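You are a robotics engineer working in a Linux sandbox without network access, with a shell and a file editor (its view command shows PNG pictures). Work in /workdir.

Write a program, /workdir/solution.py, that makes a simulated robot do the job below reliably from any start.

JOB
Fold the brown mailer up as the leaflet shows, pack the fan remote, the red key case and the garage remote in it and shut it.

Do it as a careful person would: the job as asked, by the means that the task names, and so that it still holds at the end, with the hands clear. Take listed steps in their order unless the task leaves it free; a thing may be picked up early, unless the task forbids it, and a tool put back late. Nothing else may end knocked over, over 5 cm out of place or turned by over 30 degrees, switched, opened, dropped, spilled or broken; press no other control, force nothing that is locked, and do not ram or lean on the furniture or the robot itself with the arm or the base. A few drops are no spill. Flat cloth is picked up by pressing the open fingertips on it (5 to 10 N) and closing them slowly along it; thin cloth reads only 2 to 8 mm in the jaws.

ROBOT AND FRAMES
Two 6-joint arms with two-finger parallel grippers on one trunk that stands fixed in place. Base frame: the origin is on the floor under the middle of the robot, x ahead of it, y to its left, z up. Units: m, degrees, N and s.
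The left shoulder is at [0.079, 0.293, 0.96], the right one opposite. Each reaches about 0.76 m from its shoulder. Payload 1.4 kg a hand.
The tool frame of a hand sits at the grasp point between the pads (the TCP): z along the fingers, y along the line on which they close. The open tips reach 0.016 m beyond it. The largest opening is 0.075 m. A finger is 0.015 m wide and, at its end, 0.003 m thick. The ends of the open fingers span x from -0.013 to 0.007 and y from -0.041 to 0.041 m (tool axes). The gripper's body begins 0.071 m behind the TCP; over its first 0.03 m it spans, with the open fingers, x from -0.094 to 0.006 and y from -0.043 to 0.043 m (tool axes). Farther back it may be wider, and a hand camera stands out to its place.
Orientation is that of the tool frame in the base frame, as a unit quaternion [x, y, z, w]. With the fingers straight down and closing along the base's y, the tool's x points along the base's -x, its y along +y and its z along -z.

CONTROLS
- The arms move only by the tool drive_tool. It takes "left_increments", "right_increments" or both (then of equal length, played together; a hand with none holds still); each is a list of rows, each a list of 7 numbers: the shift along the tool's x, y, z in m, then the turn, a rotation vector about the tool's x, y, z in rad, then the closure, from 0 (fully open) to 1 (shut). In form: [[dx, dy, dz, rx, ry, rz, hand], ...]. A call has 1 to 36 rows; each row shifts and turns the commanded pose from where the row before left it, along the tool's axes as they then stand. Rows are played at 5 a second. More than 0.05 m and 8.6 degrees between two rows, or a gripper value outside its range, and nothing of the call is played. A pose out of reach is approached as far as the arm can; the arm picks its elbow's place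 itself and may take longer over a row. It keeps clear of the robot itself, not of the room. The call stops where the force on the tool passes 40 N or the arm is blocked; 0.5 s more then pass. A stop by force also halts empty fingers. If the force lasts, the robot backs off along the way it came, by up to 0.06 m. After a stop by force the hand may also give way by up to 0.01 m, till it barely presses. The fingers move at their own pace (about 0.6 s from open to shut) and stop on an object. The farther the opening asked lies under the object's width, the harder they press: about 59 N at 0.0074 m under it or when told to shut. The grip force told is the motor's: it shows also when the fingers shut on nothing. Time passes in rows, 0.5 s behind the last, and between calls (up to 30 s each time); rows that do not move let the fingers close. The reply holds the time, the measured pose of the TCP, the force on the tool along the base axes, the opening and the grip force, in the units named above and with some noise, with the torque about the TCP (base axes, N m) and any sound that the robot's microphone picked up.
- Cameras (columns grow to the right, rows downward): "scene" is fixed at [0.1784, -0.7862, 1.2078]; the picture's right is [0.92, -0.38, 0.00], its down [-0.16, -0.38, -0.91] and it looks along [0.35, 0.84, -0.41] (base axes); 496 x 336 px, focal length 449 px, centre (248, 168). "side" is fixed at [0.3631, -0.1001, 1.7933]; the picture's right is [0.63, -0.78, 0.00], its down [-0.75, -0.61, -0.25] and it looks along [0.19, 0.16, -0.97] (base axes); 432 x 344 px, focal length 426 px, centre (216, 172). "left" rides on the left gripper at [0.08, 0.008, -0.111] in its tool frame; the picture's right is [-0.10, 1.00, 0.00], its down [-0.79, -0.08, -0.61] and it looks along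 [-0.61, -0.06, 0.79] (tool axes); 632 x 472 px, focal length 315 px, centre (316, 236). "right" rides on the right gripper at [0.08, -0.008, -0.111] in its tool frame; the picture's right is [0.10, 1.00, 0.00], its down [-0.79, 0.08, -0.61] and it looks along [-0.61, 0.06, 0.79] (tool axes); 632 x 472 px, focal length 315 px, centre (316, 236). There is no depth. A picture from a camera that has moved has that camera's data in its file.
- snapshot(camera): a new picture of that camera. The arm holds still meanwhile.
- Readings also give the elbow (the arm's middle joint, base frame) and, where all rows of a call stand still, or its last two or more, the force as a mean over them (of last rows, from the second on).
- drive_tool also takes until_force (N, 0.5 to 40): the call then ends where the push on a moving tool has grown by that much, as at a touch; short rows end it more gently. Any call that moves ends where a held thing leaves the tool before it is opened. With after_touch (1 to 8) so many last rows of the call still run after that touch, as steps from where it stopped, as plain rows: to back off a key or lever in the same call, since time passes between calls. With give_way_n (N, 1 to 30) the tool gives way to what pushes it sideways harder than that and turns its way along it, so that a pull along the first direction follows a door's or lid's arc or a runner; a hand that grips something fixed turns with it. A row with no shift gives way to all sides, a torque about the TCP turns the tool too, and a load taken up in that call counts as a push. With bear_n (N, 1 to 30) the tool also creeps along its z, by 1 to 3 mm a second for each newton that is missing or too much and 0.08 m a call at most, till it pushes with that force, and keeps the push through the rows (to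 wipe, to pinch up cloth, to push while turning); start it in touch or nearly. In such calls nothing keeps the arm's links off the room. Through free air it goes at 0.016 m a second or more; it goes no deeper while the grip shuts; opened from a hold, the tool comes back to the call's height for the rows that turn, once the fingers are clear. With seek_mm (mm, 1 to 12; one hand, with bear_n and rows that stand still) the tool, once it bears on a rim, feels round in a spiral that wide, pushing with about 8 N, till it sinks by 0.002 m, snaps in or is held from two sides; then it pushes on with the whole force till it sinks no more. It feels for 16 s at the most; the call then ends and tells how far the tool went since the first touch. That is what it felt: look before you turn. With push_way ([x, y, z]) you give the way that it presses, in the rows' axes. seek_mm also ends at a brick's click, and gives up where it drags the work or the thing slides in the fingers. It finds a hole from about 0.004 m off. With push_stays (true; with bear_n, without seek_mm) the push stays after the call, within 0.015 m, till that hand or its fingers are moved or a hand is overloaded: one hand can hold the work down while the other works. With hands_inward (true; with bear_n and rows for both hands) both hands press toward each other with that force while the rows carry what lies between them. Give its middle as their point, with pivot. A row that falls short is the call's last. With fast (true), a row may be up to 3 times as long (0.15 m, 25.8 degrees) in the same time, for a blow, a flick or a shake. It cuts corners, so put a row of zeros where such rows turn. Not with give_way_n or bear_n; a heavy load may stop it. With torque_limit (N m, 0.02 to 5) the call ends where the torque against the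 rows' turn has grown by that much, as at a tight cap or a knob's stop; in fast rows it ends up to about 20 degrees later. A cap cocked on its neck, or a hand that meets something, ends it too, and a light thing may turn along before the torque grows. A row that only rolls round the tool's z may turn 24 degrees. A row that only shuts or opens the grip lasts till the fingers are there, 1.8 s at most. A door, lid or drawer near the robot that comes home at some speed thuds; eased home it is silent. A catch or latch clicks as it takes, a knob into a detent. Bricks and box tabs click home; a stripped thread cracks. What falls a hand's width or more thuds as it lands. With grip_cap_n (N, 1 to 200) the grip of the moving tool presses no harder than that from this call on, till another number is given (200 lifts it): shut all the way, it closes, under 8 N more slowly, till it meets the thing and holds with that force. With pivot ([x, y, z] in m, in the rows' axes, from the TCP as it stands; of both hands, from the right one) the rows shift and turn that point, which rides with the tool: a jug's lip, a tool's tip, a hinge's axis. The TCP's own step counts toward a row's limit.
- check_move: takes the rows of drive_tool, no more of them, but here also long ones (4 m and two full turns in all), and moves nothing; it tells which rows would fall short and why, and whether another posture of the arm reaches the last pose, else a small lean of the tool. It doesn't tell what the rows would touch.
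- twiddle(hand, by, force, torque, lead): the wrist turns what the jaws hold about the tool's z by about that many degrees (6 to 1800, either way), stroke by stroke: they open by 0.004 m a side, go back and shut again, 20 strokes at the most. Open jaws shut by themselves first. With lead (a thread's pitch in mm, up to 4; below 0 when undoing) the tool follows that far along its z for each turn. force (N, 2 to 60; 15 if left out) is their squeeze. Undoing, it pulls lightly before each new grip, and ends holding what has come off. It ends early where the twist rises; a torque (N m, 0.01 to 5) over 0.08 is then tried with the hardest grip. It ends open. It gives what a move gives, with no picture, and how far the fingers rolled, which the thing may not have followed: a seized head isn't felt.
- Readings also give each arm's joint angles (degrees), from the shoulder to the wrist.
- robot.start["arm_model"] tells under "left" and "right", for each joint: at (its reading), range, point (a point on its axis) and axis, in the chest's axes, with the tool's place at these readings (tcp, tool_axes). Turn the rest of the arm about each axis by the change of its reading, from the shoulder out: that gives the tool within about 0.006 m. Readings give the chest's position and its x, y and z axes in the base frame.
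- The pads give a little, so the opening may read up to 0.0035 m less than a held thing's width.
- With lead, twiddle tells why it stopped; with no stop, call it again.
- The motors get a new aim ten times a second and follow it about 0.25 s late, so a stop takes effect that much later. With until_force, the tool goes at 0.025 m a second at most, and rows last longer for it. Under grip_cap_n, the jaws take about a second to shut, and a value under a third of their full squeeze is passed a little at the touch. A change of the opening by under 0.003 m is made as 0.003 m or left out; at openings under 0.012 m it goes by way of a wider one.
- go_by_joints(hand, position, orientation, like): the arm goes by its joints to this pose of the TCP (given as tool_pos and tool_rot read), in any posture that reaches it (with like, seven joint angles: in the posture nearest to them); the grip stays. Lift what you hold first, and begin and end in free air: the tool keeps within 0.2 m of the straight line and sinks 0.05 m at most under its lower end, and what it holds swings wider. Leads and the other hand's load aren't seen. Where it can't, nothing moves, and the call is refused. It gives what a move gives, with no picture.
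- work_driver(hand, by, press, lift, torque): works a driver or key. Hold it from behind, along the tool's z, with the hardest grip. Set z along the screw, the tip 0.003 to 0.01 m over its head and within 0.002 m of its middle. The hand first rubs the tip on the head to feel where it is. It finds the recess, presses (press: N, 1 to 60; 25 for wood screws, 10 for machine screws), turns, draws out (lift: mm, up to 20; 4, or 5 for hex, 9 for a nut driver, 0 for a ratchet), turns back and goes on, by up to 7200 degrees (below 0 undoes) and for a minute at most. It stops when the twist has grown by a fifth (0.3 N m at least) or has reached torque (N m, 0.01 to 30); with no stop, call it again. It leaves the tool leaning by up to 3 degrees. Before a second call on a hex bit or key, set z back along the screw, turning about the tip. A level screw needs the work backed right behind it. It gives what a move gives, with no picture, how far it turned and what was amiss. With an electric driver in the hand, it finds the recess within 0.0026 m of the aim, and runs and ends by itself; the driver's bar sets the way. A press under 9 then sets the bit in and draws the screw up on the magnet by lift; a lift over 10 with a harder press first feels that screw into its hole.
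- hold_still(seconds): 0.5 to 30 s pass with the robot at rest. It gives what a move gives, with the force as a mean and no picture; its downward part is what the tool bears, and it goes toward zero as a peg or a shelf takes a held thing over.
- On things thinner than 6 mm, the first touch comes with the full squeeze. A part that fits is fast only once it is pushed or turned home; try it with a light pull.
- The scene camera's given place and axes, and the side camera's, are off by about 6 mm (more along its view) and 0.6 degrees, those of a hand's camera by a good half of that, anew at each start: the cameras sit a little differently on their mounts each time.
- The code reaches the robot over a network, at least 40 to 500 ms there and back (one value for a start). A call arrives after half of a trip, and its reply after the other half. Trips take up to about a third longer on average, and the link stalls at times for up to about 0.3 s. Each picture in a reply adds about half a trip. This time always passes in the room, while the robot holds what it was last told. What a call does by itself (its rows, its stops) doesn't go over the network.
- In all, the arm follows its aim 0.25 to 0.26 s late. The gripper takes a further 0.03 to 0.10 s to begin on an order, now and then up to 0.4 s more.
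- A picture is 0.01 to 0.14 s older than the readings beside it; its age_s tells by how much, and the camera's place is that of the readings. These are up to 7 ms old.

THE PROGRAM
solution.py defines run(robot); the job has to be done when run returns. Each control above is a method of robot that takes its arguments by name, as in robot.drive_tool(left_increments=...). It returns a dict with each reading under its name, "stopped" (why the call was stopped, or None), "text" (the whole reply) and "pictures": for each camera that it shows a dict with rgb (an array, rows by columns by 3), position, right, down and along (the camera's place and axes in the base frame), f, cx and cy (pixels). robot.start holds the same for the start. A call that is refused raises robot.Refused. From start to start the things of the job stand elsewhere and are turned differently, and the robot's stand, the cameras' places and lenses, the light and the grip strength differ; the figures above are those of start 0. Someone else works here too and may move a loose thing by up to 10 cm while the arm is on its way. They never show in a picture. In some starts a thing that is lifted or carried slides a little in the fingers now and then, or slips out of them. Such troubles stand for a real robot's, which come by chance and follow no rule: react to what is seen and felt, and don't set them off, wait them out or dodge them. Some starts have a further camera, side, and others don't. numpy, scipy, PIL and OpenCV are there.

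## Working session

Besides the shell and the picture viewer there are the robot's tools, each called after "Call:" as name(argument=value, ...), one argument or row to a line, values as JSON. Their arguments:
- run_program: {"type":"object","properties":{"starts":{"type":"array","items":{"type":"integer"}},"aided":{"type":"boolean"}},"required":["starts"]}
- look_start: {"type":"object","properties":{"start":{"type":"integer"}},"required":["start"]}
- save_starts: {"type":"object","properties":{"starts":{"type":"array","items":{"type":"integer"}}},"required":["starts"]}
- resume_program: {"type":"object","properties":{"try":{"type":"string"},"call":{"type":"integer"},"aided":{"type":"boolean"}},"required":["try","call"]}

Start 0 reads:
t: 0.0
left_tool_pos: [0.3531, 0.1702, 0.9503]
left_tool_rot: [0.001, 1.0, 0.009, -0.01]
left_force: [0.0, 0.2, -0.5]
left_ft_torque: [0.0, -0.01, -0.02]
left_grip_width: 0.0749
left_grasp_force: 0.0
left_joint angles: [21.3, 21.2, 0.0, 86.2, 74.0, 90.6, 21.2]
left_elbow: [0.1679, 0.2579, 1.2059]
right_tool_pos: [0.2597, -0.088, 1.0077]
right_tool_rot: [-0.003, 1.0, -0.002, 0.004]
right_force: [0.0, 0.8, -0.4]
right_ft_torque: [-0.01, -0.02, 0.0]
right_grip_width: 0.0749
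right_grasp_force: 0.1
right_joint angles: [41.3, 11.4, 0.0, 85.7, 82.8, 90.4, 40.9]
right_elbow: [0.1141, -0.252, 1.2191]
chest position: [-0.0, -0.0001, 0.96]
chest axes: [[1.0, 0.0, 0.0], [0.0, 1.0, 0.0], [0.0, 0.0, 1.0]]
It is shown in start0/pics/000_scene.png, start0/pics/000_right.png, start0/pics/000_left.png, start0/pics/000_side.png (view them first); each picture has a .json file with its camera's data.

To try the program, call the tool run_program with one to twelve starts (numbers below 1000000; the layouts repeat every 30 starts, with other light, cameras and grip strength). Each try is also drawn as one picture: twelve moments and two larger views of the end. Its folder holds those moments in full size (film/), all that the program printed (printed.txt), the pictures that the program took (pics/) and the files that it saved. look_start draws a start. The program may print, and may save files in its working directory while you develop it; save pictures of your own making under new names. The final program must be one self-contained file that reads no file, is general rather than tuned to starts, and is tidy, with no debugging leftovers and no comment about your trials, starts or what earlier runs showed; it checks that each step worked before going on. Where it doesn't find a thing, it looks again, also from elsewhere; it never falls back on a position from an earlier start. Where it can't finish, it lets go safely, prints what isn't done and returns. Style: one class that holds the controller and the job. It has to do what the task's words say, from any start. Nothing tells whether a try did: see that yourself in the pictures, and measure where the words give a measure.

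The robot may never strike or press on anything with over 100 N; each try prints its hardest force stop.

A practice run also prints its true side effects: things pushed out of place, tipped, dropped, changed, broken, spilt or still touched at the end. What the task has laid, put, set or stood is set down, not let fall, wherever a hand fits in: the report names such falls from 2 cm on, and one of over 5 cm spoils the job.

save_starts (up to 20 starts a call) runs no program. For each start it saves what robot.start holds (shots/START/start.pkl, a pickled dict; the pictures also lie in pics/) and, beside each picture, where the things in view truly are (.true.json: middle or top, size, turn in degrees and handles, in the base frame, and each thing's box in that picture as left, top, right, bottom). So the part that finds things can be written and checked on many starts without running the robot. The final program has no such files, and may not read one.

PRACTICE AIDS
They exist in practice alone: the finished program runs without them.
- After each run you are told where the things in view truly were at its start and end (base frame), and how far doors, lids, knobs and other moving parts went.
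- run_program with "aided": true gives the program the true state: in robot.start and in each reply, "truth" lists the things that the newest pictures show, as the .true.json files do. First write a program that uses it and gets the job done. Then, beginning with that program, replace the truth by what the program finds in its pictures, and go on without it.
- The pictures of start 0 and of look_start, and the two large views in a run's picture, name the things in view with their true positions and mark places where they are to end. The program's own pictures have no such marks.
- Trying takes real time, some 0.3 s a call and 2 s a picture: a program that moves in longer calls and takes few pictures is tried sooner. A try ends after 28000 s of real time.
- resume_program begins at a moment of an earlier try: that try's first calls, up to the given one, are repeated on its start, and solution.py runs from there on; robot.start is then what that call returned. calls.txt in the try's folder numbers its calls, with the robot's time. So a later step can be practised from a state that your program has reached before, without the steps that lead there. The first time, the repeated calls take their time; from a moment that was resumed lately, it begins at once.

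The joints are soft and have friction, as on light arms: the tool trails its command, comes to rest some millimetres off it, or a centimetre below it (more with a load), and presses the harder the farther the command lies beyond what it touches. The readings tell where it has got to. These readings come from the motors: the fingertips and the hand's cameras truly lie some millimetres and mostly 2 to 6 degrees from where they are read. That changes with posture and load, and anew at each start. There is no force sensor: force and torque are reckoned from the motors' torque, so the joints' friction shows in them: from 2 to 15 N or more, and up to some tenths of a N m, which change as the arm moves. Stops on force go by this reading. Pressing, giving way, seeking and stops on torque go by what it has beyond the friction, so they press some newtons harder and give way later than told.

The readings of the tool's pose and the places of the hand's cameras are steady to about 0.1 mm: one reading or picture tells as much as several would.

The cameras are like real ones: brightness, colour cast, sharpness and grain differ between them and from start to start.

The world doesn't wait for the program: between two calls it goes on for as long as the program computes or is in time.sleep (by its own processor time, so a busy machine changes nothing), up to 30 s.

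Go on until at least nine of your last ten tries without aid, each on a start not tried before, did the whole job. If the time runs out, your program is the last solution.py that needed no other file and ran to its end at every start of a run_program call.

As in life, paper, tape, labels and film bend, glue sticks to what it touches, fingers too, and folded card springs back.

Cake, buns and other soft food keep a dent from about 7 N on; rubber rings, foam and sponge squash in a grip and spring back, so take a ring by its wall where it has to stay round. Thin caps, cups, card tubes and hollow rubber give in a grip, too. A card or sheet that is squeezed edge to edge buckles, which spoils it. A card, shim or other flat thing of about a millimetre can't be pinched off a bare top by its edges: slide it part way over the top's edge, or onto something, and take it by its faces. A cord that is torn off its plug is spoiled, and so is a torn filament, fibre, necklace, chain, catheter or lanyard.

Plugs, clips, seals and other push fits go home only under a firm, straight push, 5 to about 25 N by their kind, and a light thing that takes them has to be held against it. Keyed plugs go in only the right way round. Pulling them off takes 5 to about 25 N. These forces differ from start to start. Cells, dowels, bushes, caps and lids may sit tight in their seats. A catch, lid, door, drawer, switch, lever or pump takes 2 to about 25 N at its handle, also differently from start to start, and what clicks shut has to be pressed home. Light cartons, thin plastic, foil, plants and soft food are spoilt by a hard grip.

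```bash
cd /workdir; ls -laR . | head -50; cat start0/pics/*.json; nproc; free -g
```

```text
.:
total 16
drwxr-xr-x  4 agent agent 4096 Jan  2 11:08 .
drwxr-xr-x 22 root  root  4096 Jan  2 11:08 ..
drwxr-xr-x  2 agent agent 4096 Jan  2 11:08 pics
drwxr-xr-x  3 agent agent 4096 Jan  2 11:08 start0

./pics:
total 8
drwxr-xr-x 2 agent agent 4096 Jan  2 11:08 .
drwxr-xr-x 4 agent agent 4096 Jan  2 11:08 ..

./start0:
total 12
drwxr-xr-x 3 agent agent 4096 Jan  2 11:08 .
drwxr-xr-x 4 agent agent 4096 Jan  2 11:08 ..
drwxr-xr-x 2 agent agent 4096 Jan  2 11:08 pics

./start0/pics:
total 1408
drwxr-xr-x 2 agent agent   4096 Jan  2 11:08 .
drwxr-xr-x 3 agent agent   4096 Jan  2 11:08 ..
-rw-r--r-- 1 agent agent    198 Jan  1  1970 000_left.json
-rw-r--r-- 1 agent agent 470781 Jan  1  1970 000_left.png
-rw-r--r-- 1 agent agent    199 Jan  1  1970 000_right.json
-rw-r--r-- 1 agent agent 397674 Jan  1  1970 000_right.png
-rw-r--r-- 1 agent agent    196 Jan  1  1970 000_scene.json
-rw-r--r-- 1 agent agent 287254 Jan  1  1970 000_scene.png
-rw-r--r-- 1 agent agent    197 Jan  1  1970 000_side.json
-rw-r--r-- 1 agent agent 250901 Jan  1  1970 000_side.png
{"position": [0.276, 0.1763, 1.0627], "right": [0.1008, 0.9948, 0.0157], "down": [0.7984, -0.0902, 0.5953], "along": [0.5937, -0.0475, -0.8033], "f": 314.6, "cx": 316.0, "cy": 236.0, "age_s": 0.038}{"position": [0.1785, -0.0951, 1.1186], "right": [-0.1033, 0.9947, -0.005], "down": [0.7829, 0.0844, 0.6163], "along": [0.6135, 0.0598, -0.7875], "f": 314.6, "cx": 316.0, "cy": 236.0, "age_s": 0.022}{"position": [0.1784, -0.7862, 1.2078], "right": [0.9238, -0.3828, 0.0], "down": [-0.1587, -0.383, -0.91], "along": [0.3484, 0.8407, -0.4146], "f": 449.4, "cx": 248.0, "cy": 168.0, "age_s": 0.038}{"position": [0.3631, -0.1001, 1.7933], "right":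 [0.6296, -0.7769, 0.0], "down": [-0.7528, -0.61, -0.2475], "along": [0.1923, 0.1558, -0.9689], "f": 426.1, "cx": 216.0, "cy": 172.0, "age_s": 0.029}2
               total        used        free      shared  buff/cache   available
Mem:               3           0           3           0           0           3
Swap:              0           0           0
```

View /workdir/start0/pics/000_scene.png

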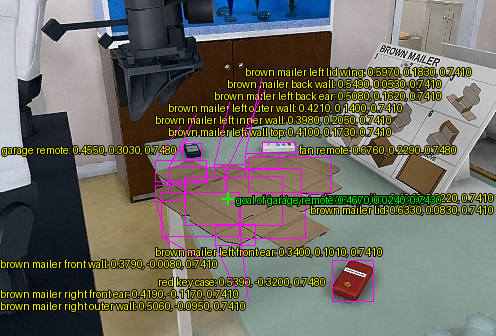

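View /workdir/start0/pics/000_right.png

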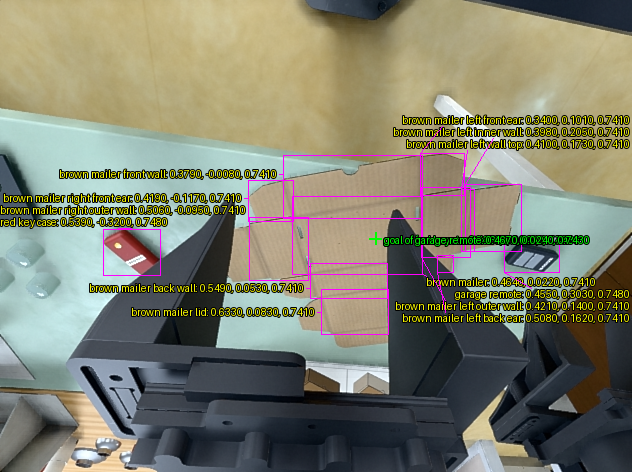

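View /workdir/start0/pics/000_left.png

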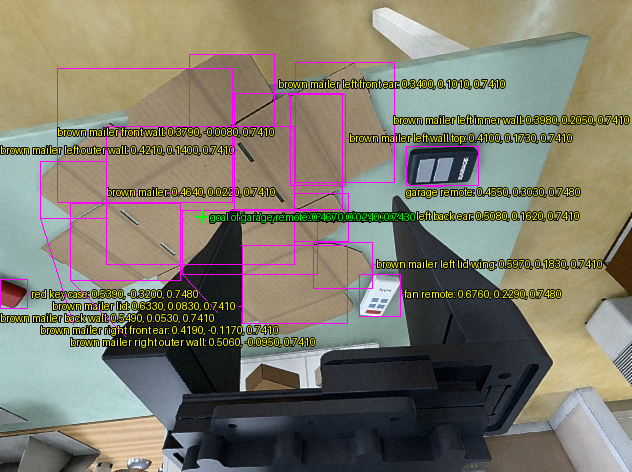

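View /workdir/start0/pics/000_side.png

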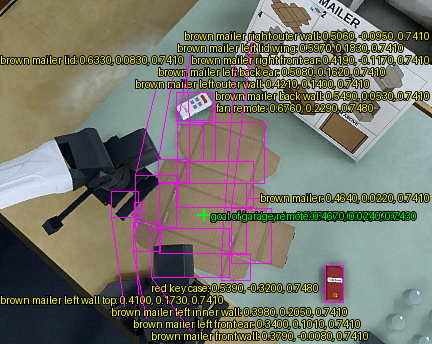

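Call:
save_starts(
  starts=[0,1,2,3,4,5,6,7,8,9,10,11,12,13,14,15,16,17,18,19],
)

```text
shots/0: start.pkl, pics/000_scene.true.json, pics/000_right.true.json, pics/000_left.true.json, pics/000_side.true.json
shots/1: start.pkl, pics/000_scene.true.json, pics/000_right.true.json, pics/000_left.true.json, pics/000_side.true.json
shots/2: start.pkl, pics/000_scene.true.json, pics/000_right.true.json, pics/000_left.true.json, pics/000_side.true.json
shots/3: start.pkl, pics/000_scene.true.json, pics/000_right.true.json, pics/000_left.true.json, pics/000_side.true.json
shots/4: start.pkl, pics/000_scene.true.json, pics/000_right.true.json, pics/000_left.true.json, pics/000_side.true.json
shots/5: start.pkl, pics/000_scene.true.json, pics/000_right.true.json, pics/000_left.true.json, pics/000_side.true.json
shots/6: start.pkl, pics/000_scene.true.json, pics/000_right.true.json, pics/000_left.true.json, pics/000_side.true.json
shots/7: start.pkl, pics/000_scene.true.json, pics/000_right.true.json, pics/000_left.true.json, pics/000_side.true.json
shots/8: start.pkl, pics/000_scene.true.json, pics/000_right.true.json, pics/000_left.true.json, pics/000_side.true.json
shots/9: start.pkl, pics/000_scene.true.json, pics/000_right.true.json, pics/000_left.true.json, pics/000_side.true.json
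shots/10: start.pkl, pics/000_scene.true.json, pics/000_right.true.json, pics/000_left.true.json, pics/000_side.true.json
shots/11: start.pkl, pics/000_scene.true.json, pics/000_right.true.json, pics/000_left.true.json, pics/000_side.true.json
shots/12: start.pkl, pics/000_scene.true.json, pics/000_right.true.json, pics/000_left.true.json, pics/000_side.true.json
shots/13: start.pkl, pics/000_scene.true.json, pics/000_right.true.json, pics/000_left.true.json, pics/000_side.true.json
shots/14: start.pkl, pics/000_scene.true.json, pics/000_right.true.json, pics/000_left.true.json, pics/000_side.true.json
shots/15: start.pkl, pics/000_scene.true.json, pics/000_right.true.json, pics/000_left.true.json, pics/000_side.true.json
shots/16: start.pkl, pics/000_scene.true.json, pics/000_right.true.json, pics/000_left.true.json, pics/000_side.true.json
shots/17: start.pkl, pics/000_scene.true.json, pics/000_right.true.json, pics/000_left.true.json, pics/000_side.true.json
shots/18: start.pkl, pics/000_scene.true.json, pics/000_right.true.json, pics/000_left.true.json, pics/000_side.true.json
shots/19: start.pkl, pics/000_scene.true.json, pics/000_right.true.json, pics/000_left.true.json, pics/000_side.true.json
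```

```bash
cd /workdir; ls -R shots | head -40; python3 -V; python3 -c "import cv2,scipy,numpy;print(cv2.__version__,scipy.__version__,numpy.__version__)"; pip list 2>/dev/null
```

```text
shots:
0
1
10
11
12
13
14
15
16
17
18
19
2
3
4
5
6
7
8
9

shots/0:
pics
start.pkl

shots/0/pics:
000_left.json
000_left.png
000_left.true.json
000_right.json
000_right.png
000_right.true.json
000_scene.json
000_scene.png
000_scene.true.json
000_side.json
000_side.png
000_side.true.json

Python 3.13.15
4.12.0 1.16.1 2.3.5
```

```bash
cd /workdir; cat shots/0/pics/000_side.true.json; echo; python3 -c "
import pickle
d=pickle.load(open('shots/0/start.pkl','rb'))
for k,v in d.items():
    if k=='pictures':
        for c,p in v.items(): print(c,{a:(b.shape if hasattr(b,'shape') and b.size>9 else b) for a,b in p.items()})
    else: print(k,v)
"
```

```text
{"time_s": 0.0, "things": [{"name": "brown mailer", "centre": [0.464, 0.022, 0.741], "size": [0.186, 0.118, 0.003], "yaw": -70.0, "tilt": 0, "foot_top_z": [0.74, 0.743], "box": [159, 183, 246, 253]}, {"name": "fan remote", "centre": [0.676, 0.229, 0.748], "size": [0.04, 0.088, 0.017], "yaw": -110.0, "tilt": 0, "foot_top_z": [0.74, 0.757], "box": [176, 92, 212, 120]}, {"name": "brown mailer inside", "top": [0.467, 0.024, 0.743], "size": [0.142, 0.091], "yaw": -70.0}, {"name": "red key case", "centre": [0.539, -0.32, 0.748], "size": [0.042, 0.082, 0.017], "yaw": 126.0, "tilt": 0, "foot_top_z": [0.74, 0.757], "box": [325, 265, 343, 302]}, {"name": "garage remote", "centre": [0.455, 0.303, 0.748], "size": [0.04, 0.072, 0.017], "yaw": 173.0, "tilt": 0, "foot_top_z": [0.74, 0.757]}, {"name": "brown mailer left wall top", "centre": [0.41, 0.173, 0.741], "moves": "turns", "axis": [0.94, 0.34, 0.0], "pivot": [0.411, 0.169, 0.741], "now": 0.0,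 "shut_open": [90.0, 0.0], "box": [134, 202, 142, 218]}, {"name": "brown mailer left inner wall", "centre": [0.398, 0.205, 0.741], "handles": [[0.39, 0.227, 0.741]], "moves": "turns", "axis": [0.94, 0.34, 0.0], "pivot": [0.408, 0.176, 0.741], "now": 0.0, "shut_open": [90.0, 0.0], "box": [111, 191, 138, 217]}, {"name": "brown mailer left front ear", "centre": [0.34, 0.101, 0.741], "handles": [[0.337, 0.122, 0.741]], "moves": "turns", "axis": [0.94, 0.34, 0.0], "pivot": [0.347, 0.076, 0.741], "now": -0.0, "shut_open": [90.0, 0.0], "box": [133, 222, 160, 251]}, {"name": "brown mailer left outer wall", "centre": [0.421, 0.14, 0.741], "moves": "turns", "axis": [0.94, 0.34, 0.0], "pivot": [0.432, 0.11, 0.741], "now": -0.0, "shut_open": [90.0, 0.0], "box": [135, 175, 176, 227]}, {"name": "brown mailer left back ear", "centre": [0.508, 0.162, 0.741], "handles": [[0.497, 0.18, 0.741]], "moves": "turns", "axis": [0.94, 0.34, 0.0], "pivot": [0.519, 0.138, 0.741], "now": 0.0, "shut_open": [90.0, 0.0], "box": [158, 159, 186, 182]}, {"name": "brown mailer front wall", "centre": [0.379, -0.008, 0.741], "moves": "turns", "axis": [-0.34, 0.94, 0.0], "pivot": [0.408, 0.002, 0.741], "now": 0.0, "shut_open": [90.0, 0.0], "box": [151, 228, 229, 277]}, {"name": "brown mailer back wall", "centre": [0.549, 0.053, 0.741], "moves": "turns", "axis": [0.34, -0.94, 0.0], "pivot": [0.519, 0.042, 0.741], "now": -0.0, "shut_open": [90.0, 0.0], "box": [177, 161, 253, 207]}, {"name": "brown mailer right front ear", "centre": [0.419, -0.117, 0.741], "handles": [[0.43, -0.135, 0.741]], "moves": "turns", "axis": [-0.94, -0.34, 0.0], "pivot": [0.408, -0.093, 0.741], "now": -0.0, "shut_open": [90.0, 0.0], "box": [221, 254, 250, 280]}, {"name": "brown mailer left lid wing", "centre": [0.597, 0.183, 0.741], "handles":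 [[0.601, 0.208, 0.741]], "moves": "turns", "axis": [0.94, 0.34, 0.0], "pivot": [0.603, 0.16, 0.741], "now": 0.0, "shut_open": [90.0, 0.0], "box": [177, 124, 203, 161]}, {"name": "brown mailer lid", "centre": [0.633, 0.083, 0.741], "moves": "turns", "axis": [0.34, -0.94, 0.0], "pivot": [0.578, 0.064, 0.741], "now": -0.0, "shut_open": [90.0, 0.0], "box": [189, 122, 264, 183]}, {"name": "brown mailer right outer wall", "centre": [0.506, -0.095, 0.741], "moves": "turns", "axis": [-0.94, -0.34, 0.0], "pivot": [0.495, -0.065, 0.741], "now": -0.0, "shut_open": [90.0, 0.0], "box": [231, 208, 271, 263]}]}
stopped None
text t: 0.0
left_tool_pos: [0.3531, 0.1702, 0.9503]
left_tool_rot: [0.001, 1.0, 0.009, -0.01]
left_force: [0.0, 0.2, -0.5]
left_ft_torque: [0.0, -0.01, -0.02]
left_grip_width: 0.0749
left_grasp_force: 0.0
left_joint angles: [21.3, 21.2, 0.0, 86.2, 74.0, 90.6, 21.2]
left_elbow: [0.1679, 0.2579, 1.2059]
right_tool_pos: [0.2597, -0.088, 1.0077]
right_tool_rot: [-0.003, 1.0, -0.002, 0.004]
right_force: [0.0, 0.8, -0.4]
right_ft_torque: [-0.01, -0.02, 0.0]
right_grip_width: 0.0749
right_grasp_force: 0.1
right_joint angles: [41.3, 11.4, 0.0, 85.7, 82.8, 90.4, 40.9]
right_elbow: [0.1141, -0.252, 1.2191]
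chest position: [-0.0, -0.0001, 0.96]
chest axes: [[1.0, 0.0, 0.0], [0.0, 1.0, 0.0], [0.0, 0.0, 1.0]]
t 0.0
left_tool_pos [0.3531, 0.1702, 0.9503]
left_tool_rot [0.001, 1.0, 0.009, -0.01]
left_force [0.0, 0.2, -0.5]
left_ft_torque [0.0, -0.01, -0.02]
left_grip_width 0.0749
left_grasp_force 0.0
left_joint angles [21.3, 21.2, 0.0, 86.2, 74.0, 90.6, 21.2]
left_elbow [0.1679, 0.2579, 1.2059]
right_tool_pos [0.2597, -0.088, 1.0077]
right_tool_rot [-0.003, 1.0, -0.002, 0.004]
right_force [0.0, 0.8, -0.4]
right_ft_torque [-0.01, -0.02, 0.0]
right_grip_width 0.0749
right_grasp_force 0.1
right_joint angles [41.3, 11.4, 0.0, 85.7, 82.8, 90.4, 40.9]
right_elbow [0.1141, -0.252, 1.2191]
chest position [-0.0, -0.0001, 0.96]
chest axes [[1.0, 0.0, 0.0], [0.0, 1.0, 0.0], [0.0, 0.0, 1.0]]
scene {'position': array([ 0.1784, -0.7862,  1.2078]), 'right': array([ 0.9238, -0.3828,  0.    ]), 'down': array([-0.1587, -0.383 , -0.91  ]), 'along': array([ 0.3484,  0.8407, -0.4146]), 'f': 449.4, 'cx': 248.0, 'cy': 168.0, 'age_s': 0.038, 'rgb': (336, 496, 3)}
right {'position': array([ 0.1785, -0.0951,  1.1186]), 'right': array([-0.1033,  0.9947, -0.005 ]), 'down': array([0.7829, 0.0844, 0.6163]), 'along': array([ 0.6135,  0.0598, -0.7875]), 'f': 314.6, 'cx': 316.0, 'cy': 236.0, 'age_s': 0.022, 'rgb': (472, 632, 3)}
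left {'position': array([0.276 , 0.1763, 1.0627]), 'right': array([0.1008, 0.9948, 0.0157]), 'down': array([ 0.7984, -0.0902,  0.5953]), 'along': array([ 0.5937, -0.0475, -0.8033]), 'f': 314.6, 'cx': 316.0, 'cy': 236.0, 'age_s': 0.038, 'rgb': (472, 632, 3)}
side {'position': array([ 0.3631, -0.1001,  1.7933]), 'right': array([ 0.6296, -0.7769,  0.    ]), 'down': array([-0.7528, -0.61  , -0.2475]), 'along': array([ 0.1923,  0.1558, -0.9689]), 'f': 426.1, 'cx': 216.0, 'cy': 172.0, 'age_s': 0.029, 'rgb': (344, 432, 3)}
arm_model {'left': {'at': [21.33, 21.21, 0.0, 86.21, 73.98, 90.58, 21.2], 'range': [[-148.0, 173.0], [-88.0, 118.0], [0.0, 0.0], [2.0, 175.0], [-88.0, 88.0], [2.0, 178.0], [-118.0, 118.0]], 'point': [[0.06, 0.3, -0.0409], [0.0786, 0.2927, 0.0], [0.0786, 0.2927, 0.0], [0.1676, 0.258, 0.2461], [0.4021, 0.1664, 0.23], [0.4372, 0.1527, 0.1551], [0.3997, 0.1677, 0.1208]], 'axis': [[0.0, 0.0, -1.0], [0.3638, 0.9315, 0.0], [0.0, 0.0, 0.0], [0.3638, 0.9315, 0.0], [0.3638, 0.9315, 0.0], [0.9312, -0.3637, -0.0244], [0.019, -0.0183, 0.9997]], 'slides': [False, False, False, False, False, False, False], 'tcp': [0.3532, 0.1702, -0.0094], 'tool_axes': [[-0.9998, 0.0022, 0.0191], [0.0026, 0.9998, 0.0182], [-0.019, 0.0183, -0.9997]]}, 'right': {'at': [41.25, 11.39, 0.0, 85.67, 82.8, 90.4, 40.87], 'range': [[-148.0, 173.0], [-88.0, 118.0], [0.0, 0.0], [2.0, 175.0], [-88.0, 88.0], [2.0, 178.0], [-118.0, 118.0]], 'point': [[0.06, -0.3, -0.0409], [0.075, -0.2868, 0.0], [0.075, -0.2868, 0.0], [0.1142, -0.2524, 0.2588], [0.3026, -0.0872, 0.2882], [0.3324, -0.0611, 0.2143], [0.3029, -0.0873, 0.1789]], 'axis': [[0.0, 0.0, 1.0], [-0.6594, 0.7518, 0.0], [0.0, 0.0, 0.0], [-0.6594, 0.7518, 0.0], [-0.6594, 0.7518, 0.0], [-0.7518, -0.6594, -0.0022], [0.0063, -0.0038, -1.0]], 'slides': [False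, False, False, False, False, False, False], 'tcp': [0.2598, -0.0881, 0.0476], 'tool_axes': [[-1.0, -0.0067, -0.0063], [-0.0067, 1.0, -0.0038], [0.0063, -0.0038, -1.0]]}}
```

```bash
cd /workdir; mkdir -p v; python3 -c "
from PIL import Image
for c in ['scene','side','left','right']:
    im=Image.open(f'shots/0/pics/000_{c}.png'); print(im.size)
    im.resize((im.width*3,im.height*3),Image.LANCZOS).save(f'v/s0_{c}.png')
"
```

```text
(496, 336)
(432, 344)
(632, 472)
(632, 472)
```

View /workdir/v/s0_scene.png

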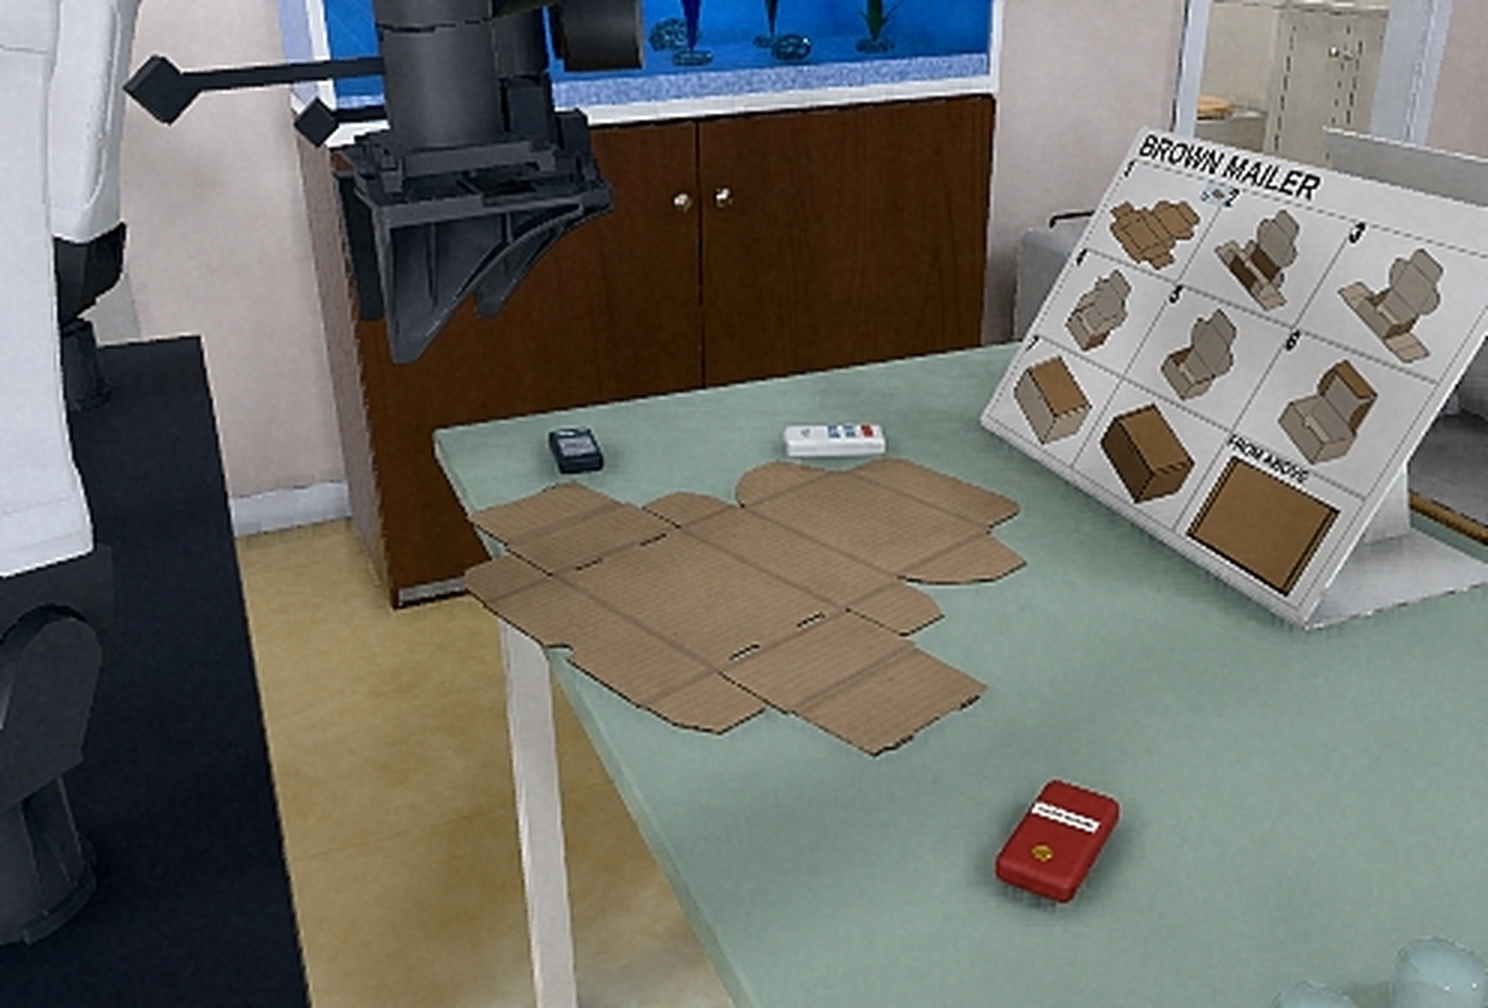

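View /workdir/v/s0_side.png

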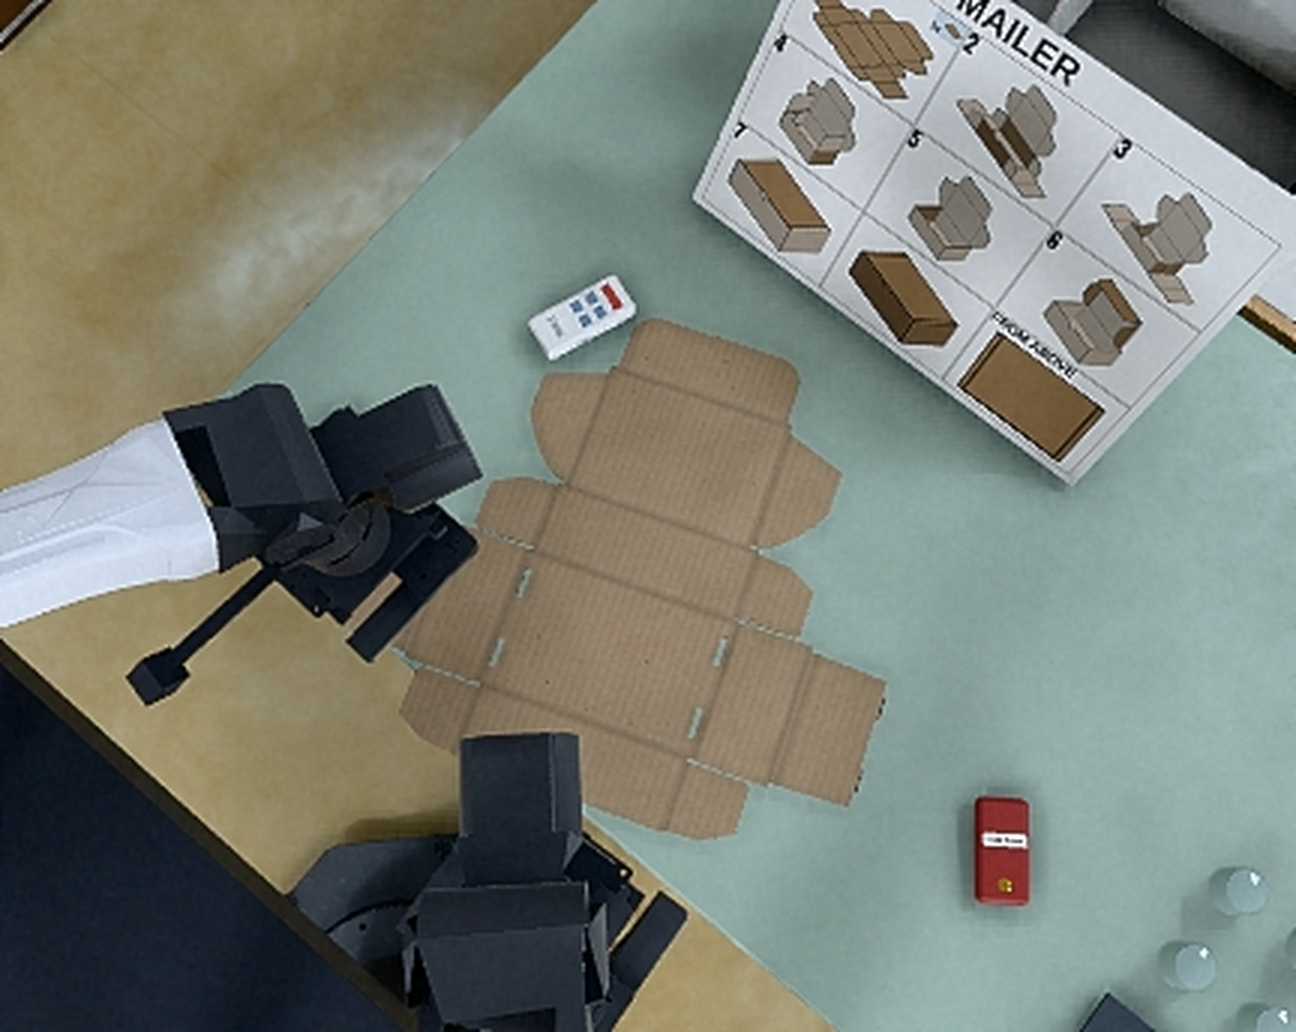

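View /workdir/v/s0_left.png

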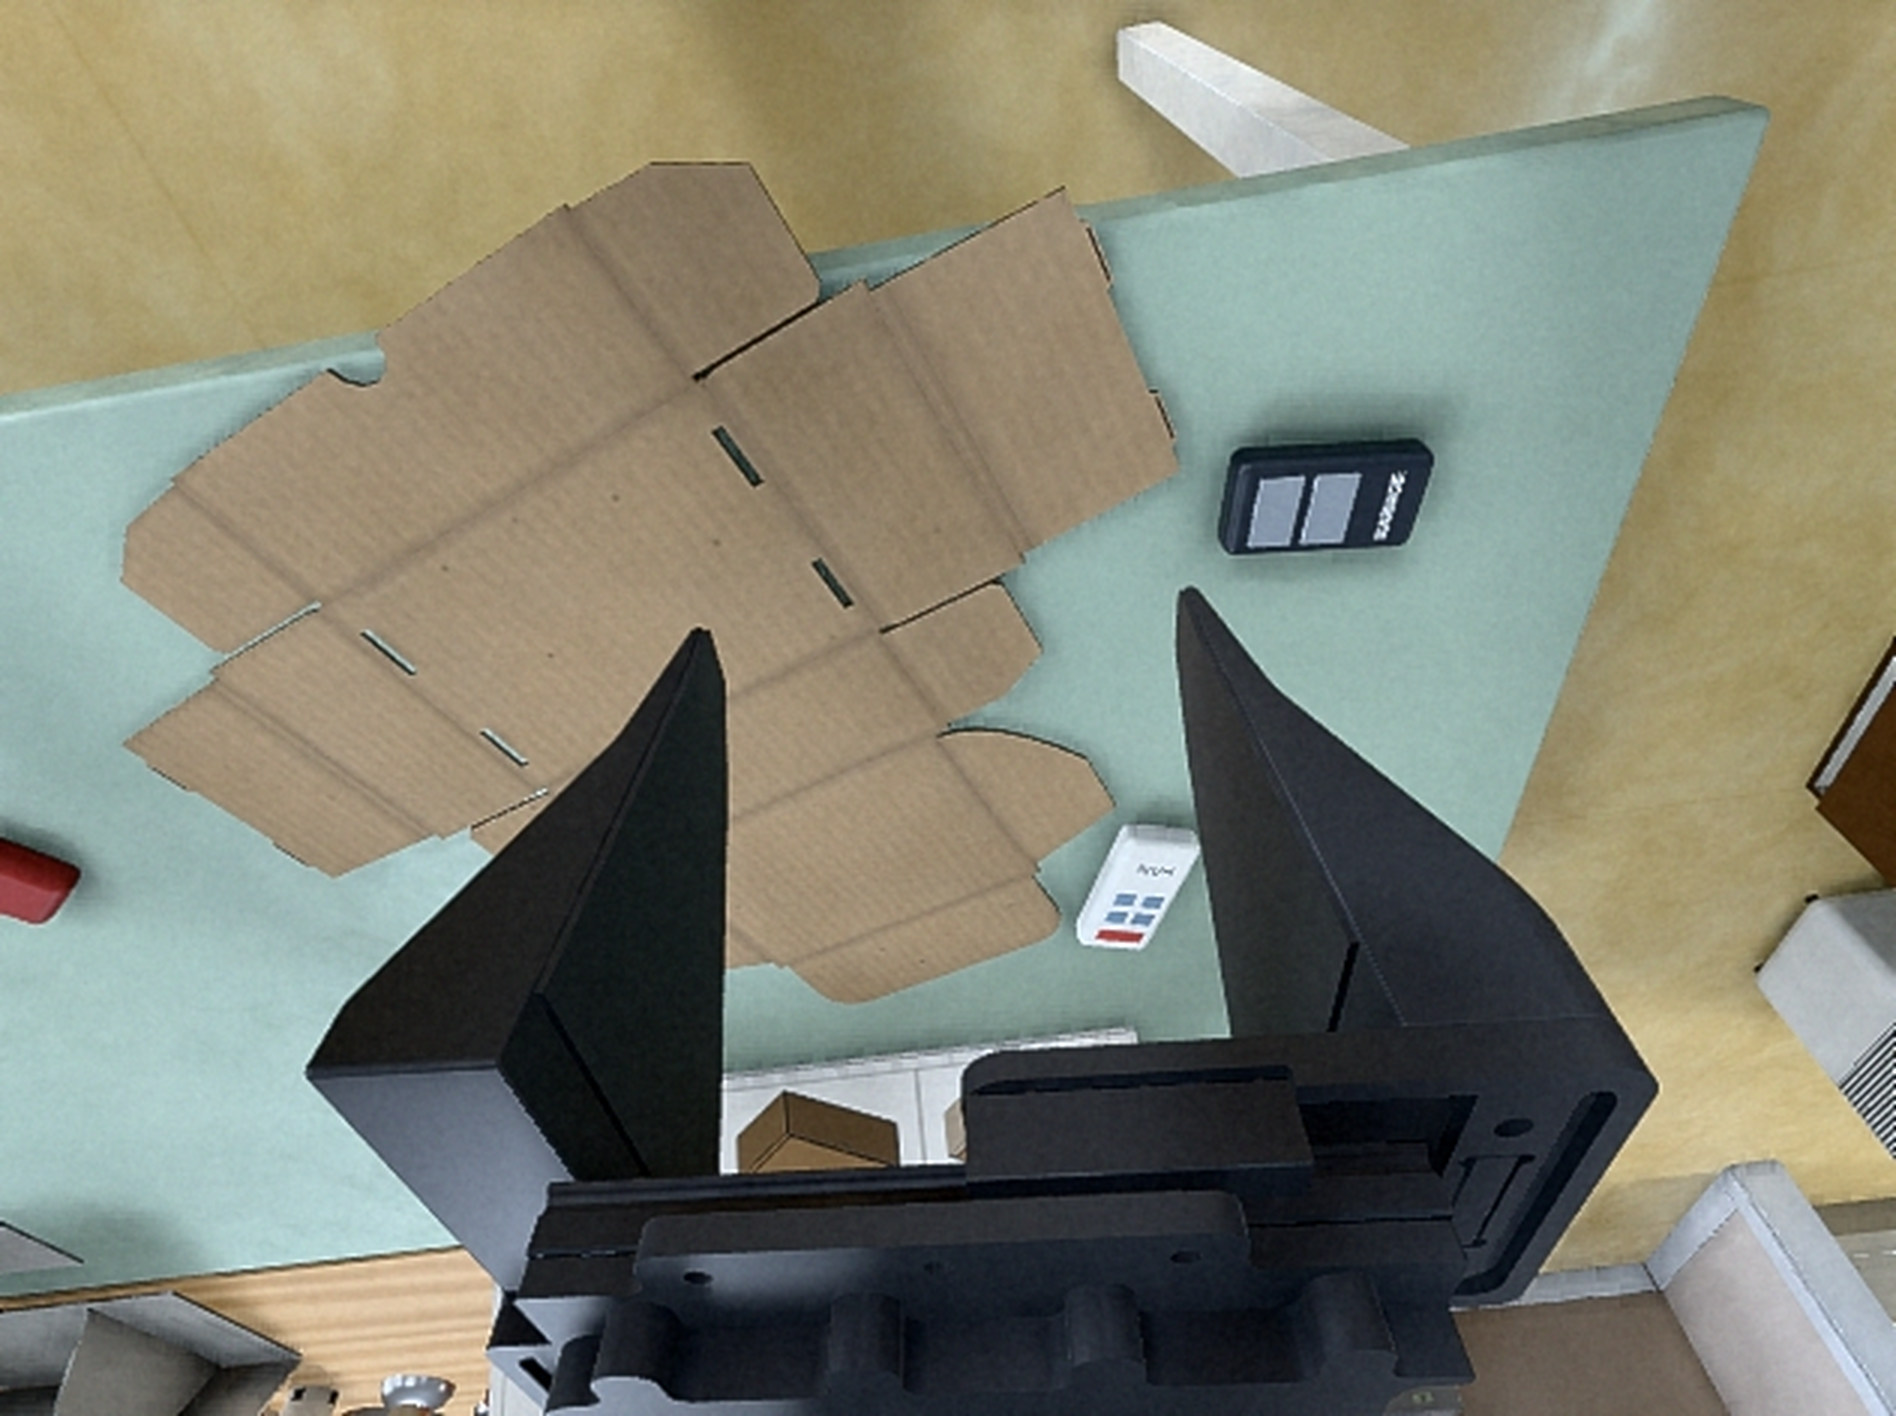

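```bash
cd /workdir; python3 -c "
from PIL import Image, ImageDraw
import os
for part in range(2):
    W=Image.new('RGB',(496*4,336*3))
    for i in range(12):
        s=part*12+i
        if s>=20: break
        im=Image.open(f'shots/{s}/pics/000_scene.png').convert('RGB').resize((496,336))
        ImageDraw.Draw(im).text((5,5),str(s),fill=(255,255,0))
        W.paste(im,((i%4)*496,(i//4)*336))
    W.save(f'v/scenes{part}.png')
"
python3 - <<'E'
import json,glob,pickle
for s in range(20):
    T={}
    for f in glob.glob(f'/workdir/shots/{s}/pics/*.true.json'):
        for t in json.load(open(f))['things']: T[t['name']]=t
    d=pickle.load(open(f'/workdir/shots/{s}/start.pkl','rb'))
    m=T['brown mailer']
    print(s,list(d['pictures']),m['centre'],m['size'],m['yaw'],T.get('brown mailer inside',{}).get('size'),d['chest position'])
    print('    ',[(k,v['centre'],v['size'],v['yaw']) for k,v in T.items() if 'mailer' not in k])
E
```

```text
0 ['scene', 'right', 'left', 'side'] [0.464, 0.022, 0.741] [0.186, 0.118, 0.003] -70.0 [0.142, 0.091] [-0.0, -0.0001, 0.96]
     [('fan remote', [0.676, 0.229, 0.748], [0.04, 0.088, 0.017], -110.0), ('red key case', [0.539, -0.32, 0.748], [0.042, 0.082, 0.017], 126.0), ('garage remote', [0.455, 0.303, 0.748], [0.04, 0.072, 0.017], 173.0)]
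1 ['scene', 'right', 'left', 'side'] [0.377, -0.056, 0.741] [0.186, 0.118, 0.003] -107.0 [0.142, 0.091] [0.0001, 0.0001, 0.9602]
     [('fan remote', [0.597, 0.233, 0.748], [0.04, 0.088, 0.017], 32.0), ('red key case', [0.495, -0.349, 0.748], [0.042, 0.082, 0.017], 28.0), ('garage remote', [0.407, 0.297, 0.748], [0.04, 0.072, 0.017], -54.0)]
2 ['scene', 'right', 'left', 'side'] [0.418, 0.037, 0.741] [0.186, 0.118, 0.003] -116.0 [0.142, 0.091] [0.0, -0.0001, 0.9601]
     [('fan remote', [0.595, 0.36, 0.748], [0.04, 0.088, 0.017], 66.0), ('red key case', [0.55, -0.234, 0.748], [0.042, 0.082, 0.017], 81.0), ('garage remote', [0.407, 0.302, 0.748], [0.04, 0.072, 0.017], 24.0), ('herb garden deck', [0.4, -0.545, 0.755], [0.3, 0.11, 0.031], -90.0), ('pod dome', [0.582, -0.43, 0.756], [0.038, 0.038, 0.032], -90.0)]
3 ['scene', 'right', 'left', 'side'] [0.422, -0.046, 0.741] [0.186, 0.118, 0.003] -88.0 [0.142, 0.091] [-0.0001, -0.0001, 0.9601]
     [('fan remote', [0.529, 0.18, 0.748], [0.04, 0.088, 0.017], -78.0), ('red key case', [0.342, -0.4, 0.748], [0.042, 0.082, 0.017], 69.0), ('garage remote', [0.316, 0.246, 0.748], [0.04, 0.072, 0.017], 164.0)]
4 ['scene', 'right', 'left', 'side'] [0.433, 0.038, 0.741] [0.186, 0.118, 0.003] -64.0 [0.142, 0.091] [0.0, -0.0001, 0.9601]
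     [('fan remote', [0.602, 0.289, 0.748], [0.04, 0.088, 0.017], 44.0), ('red key case', [0.399, -0.391, 0.748], [0.042, 0.082, 0.017], 100.0), ('garage remote', [0.377, 0.347, 0.748], [0.04, 0.072, 0.017], -155.0)]
5 ['scene', 'right', 'left', 'side'] [0.387, -0.088, 0.741] [0.186, 0.118, 0.003] -112.0 [0.142, 0.091] [0.0, 0.0, 0.9599]
     [('fan remote', [0.568, 0.229, 0.748], [0.04, 0.088, 0.017], -137.0), ('red key case', [0.405, -0.42, 0.748], [0.042, 0.082, 0.017], -159.0), ('garage remote', [0.333, 0.183, 0.748], [0.04, 0.072, 0.017], -112.0)]
6 ['scene', 'right', 'left', 'side'] [0.417, -0.066, 0.741] [0.186, 0.118, 0.003] -68.0 [0.142, 0.091] [-0.0002, -0.0, 0.9599]
     [('fan remote', [0.436, 0.257, 0.748], [0.04, 0.088, 0.017], -15.0), ('red key case', [0.585, -0.41, 0.748], [0.042, 0.082, 0.017], 128.0), ('garage remote', [0.472, 0.157, 0.748], [0.04, 0.072, 0.017], 114.0)]
7 ['scene', 'right', 'left', 'side'] [0.413, -0.053, 0.741] [0.186, 0.118, 0.003] -113.0 [0.142, 0.091] [0.0, 0.0, 0.9601]
     [('fan remote', [0.343, 0.319, 0.748], [0.04, 0.088, 0.017], -64.0), ('red key case', [0.393, -0.352, 0.748], [0.042, 0.082, 0.017], -20.0), ('garage remote', [0.304, 0.2, 0.748], [0.04, 0.072, 0.017], -180.0)]
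8 ['scene', 'right', 'left', 'side'] [0.424, -0.051, 0.741] [0.186, 0.118, 0.003] -84.0 [0.142, 0.091] [0.0001, -0.0, 0.9601]
     [('fan remote', [0.539, 0.213, 0.748], [0.04, 0.088, 0.017], 71.0), ('red key case', [0.473, -0.345, 0.748], [0.042, 0.082, 0.017], -57.0), ('garage remote', [0.429, 0.298, 0.748], [0.04, 0.072, 0.017], -168.0)]
9 ['scene', 'right', 'left', 'side'] [0.421, 0.134, 0.741] [0.186, 0.118, 0.003] -90.0 [0.142, 0.091] [-0.0001, 0.0001, 0.96]
     [('fan remote', [0.643, 0.306, 0.748], [0.04, 0.088, 0.017], -150.0), ('red key case', [0.524, -0.229, 0.748], [0.042, 0.082, 0.017], 35.0), ('garage remote', [0.362, 0.422, 0.748], [0.04, 0.072, 0.017], 65.0)]
10 ['scene', 'right', 'left', 'side'] [0.394, 0.033, 0.741] [0.186, 0.118, 0.003] -110.0 [0.142, 0.091] [0.0001, -0.0, 0.96]
     [('fan remote', [0.52, 0.314, 0.748], [0.04, 0.088, 0.017], 85.0), ('red key case', [0.392, -0.235, 0.748], [0.042, 0.082, 0.017], 127.0), ('garage remote', [0.389, 0.36, 0.748], [0.04, 0.072, 0.017], 25.0)]
11 ['scene', 'right', 'left', 'side'] [0.425, 0.019, 0.741] [0.186, 0.118, 0.003] -101.0 [0.142, 0.091] [-0.0001, -0.0001, 0.9599]
     [('fan remote', [0.589, 0.26, 0.748], [0.04, 0.088, 0.017], 102.0), ('red key case', [0.462, -0.346, 0.748], [0.042, 0.082, 0.017], -118.0), ('garage remote', [0.43, 0.344, 0.748], [0.04, 0.072, 0.017], -129.0)]
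12 ['scene', 'right', 'left', 'side'] [0.441, -0.063, 0.741] [0.186, 0.118, 0.003] -179.0 [0.142, 0.091] [-0.0001, -0.0, 0.9599]
     [('fan remote', [0.345, 0.188, 0.748], [0.04, 0.088, 0.017], 146.0), ('red key case', [0.285, -0.38, 0.748], [0.042, 0.082, 0.017], -51.0), ('garage remote', [0.392, 0.319, 0.748], [0.04, 0.072, 0.017], -47.0)]
13 ['scene', 'right', 'left', 'side'] [0.449, -0.037, 0.741] [0.186, 0.118, 0.003] 131.0 [0.142, 0.091] [-0.0, 0.0002, 0.9601]
     [('fan remote', [0.635, 0.268, 0.748], [0.04, 0.088, 0.017], -66.0), ('red key case', [0.5, -0.407, 0.748], [0.042, 0.082, 0.017], -155.0), ('garage remote', [0.418, 0.197, 0.748], [0.04, 0.072, 0.017], 172.0)]
14 ['scene', 'right', 'left', 'side'] [0.38, -0.143, 0.741] [0.186, 0.118, 0.003] -89.0 [0.142, 0.091] [0.0003, -0.0001, 0.96]
     [('fan remote', [0.62, 0.139, 0.748], [0.04, 0.088, 0.017], 170.0), ('red key case', [0.61, -0.476, 0.748], [0.042, 0.082, 0.017], 44.0), ('garage remote', [0.467, 0.147, 0.748], [0.04, 0.072, 0.017], 128.0)]
15 ['scene', 'right', 'left', 'side'] [0.423, -0.064, 0.741] [0.186, 0.118, 0.003] -56.0 [0.142, 0.091] [-0.0001, 0.0, 0.9598]
     [('fan remote', [0.561, 0.229, 0.748], [0.04, 0.088, 0.017], -71.0), ('red key case', [0.42, -0.401, 0.748], [0.042, 0.082, 0.017], 1.0), ('garage remote', [0.377, 0.295, 0.748], [0.04, 0.072, 0.017], -164.0)]
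16 ['scene', 'right', 'left', 'side'] [0.365, 0.105, 0.741] [0.186, 0.118, 0.003] -96.0 [0.142, 0.091] [-0.0, 0.0, 0.9601]
     [('fan remote', [0.448, 0.4, 0.748], [0.04, 0.088, 0.017], -49.0), ('red key case', [0.464, -0.276, 0.748], [0.042, 0.082, 0.017], -63.0), ('garage remote', [0.554, 0.337, 0.748], [0.04, 0.072, 0.017], -160.0)]
17 ['scene', 'right', 'left', 'side'] [0.336, -0.059, 0.741] [0.186, 0.118, 0.003] -65.0 [0.142, 0.091] [-0.0004, 0.0001, 0.96]
     [('fan remote', [0.447, 0.255, 0.748], [0.04, 0.088, 0.017], 38.0), ('red key case', [0.288, -0.43, 0.748], [0.042, 0.082, 0.017], -41.0), ('garage remote', [0.341, 0.251, 0.748], [0.04, 0.072, 0.017], 84.0)]
18 ['scene', 'right', 'left', 'side'] [0.484, -0.052, 0.741] [0.186, 0.118, 0.003] 164.0 [0.142, 0.091] [-0.0001, -0.0, 0.9599]
     [('fan remote', [0.429, 0.13, 0.748], [0.04, 0.088, 0.017], -70.0), ('red key case', [0.538, -0.474, 0.748], [0.042, 0.082, 0.017], 14.0), ('garage remote', [0.623, 0.151, 0.748], [0.04, 0.072, 0.017], 59.0)]
19 ['scene', 'right', 'left', 'side'] [0.393, -0.092, 0.741] [0.186, 0.118, 0.003] -120.0 [0.142, 0.091] [0.0, 0.0, 0.9599]
     [('fan remote', [0.515, 0.257, 0.748], [0.04, 0.088, 0.017], 120.0), ('red key case', [0.357, -0.439, 0.748], [0.042, 0.082, 0.017], 18.0), ('garage remote', [0.365, 0.184, 0.748], [0.04, 0.072, 0.017], 1.0)]
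```

Call:
save_starts(
  starts=[20,21,22,23,24,25,26,27,28,29],
)

```text
shots/20: start.pkl, pics/000_scene.true.json, pics/000_right.true.json, pics/000_left.true.json, pics/000_side.true.json
shots/21: start.pkl, pics/000_scene.true.json, pics/000_right.true.json, pics/000_left.true.json, pics/000_side.true.json
shots/22: start.pkl, pics/000_scene.true.json, pics/000_right.true.json, pics/000_left.true.json, pics/000_side.true.json
shots/23: start.pkl, pics/000_scene.true.json, pics/000_right.true.json, pics/000_left.true.json, pics/000_side.true.json
shots/24: start.pkl, pics/000_scene.true.json, pics/000_right.true.json, pics/000_left.true.json, pics/000_side.true.json
shots/25: start.pkl, pics/000_scene.true.json, pics/000_right.true.json, pics/000_left.true.json, pics/000_side.true.json
shots/26: start.pkl, pics/000_scene.true.json, pics/000_right.true.json, pics/000_left.true.json, pics/000_side.true.json
shots/27: start.pkl, pics/000_scene.true.json, pics/000_right.true.json, pics/000_left.true.json, pics/000_side.true.json
shots/28: start.pkl, pics/000_scene.true.json, pics/000_right.true.json, pics/000_left.true.json, pics/000_side.true.json
shots/29: start.pkl, pics/000_scene.true.json, pics/000_right.true.json, pics/000_left.true.json, pics/000_side.true.json
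```

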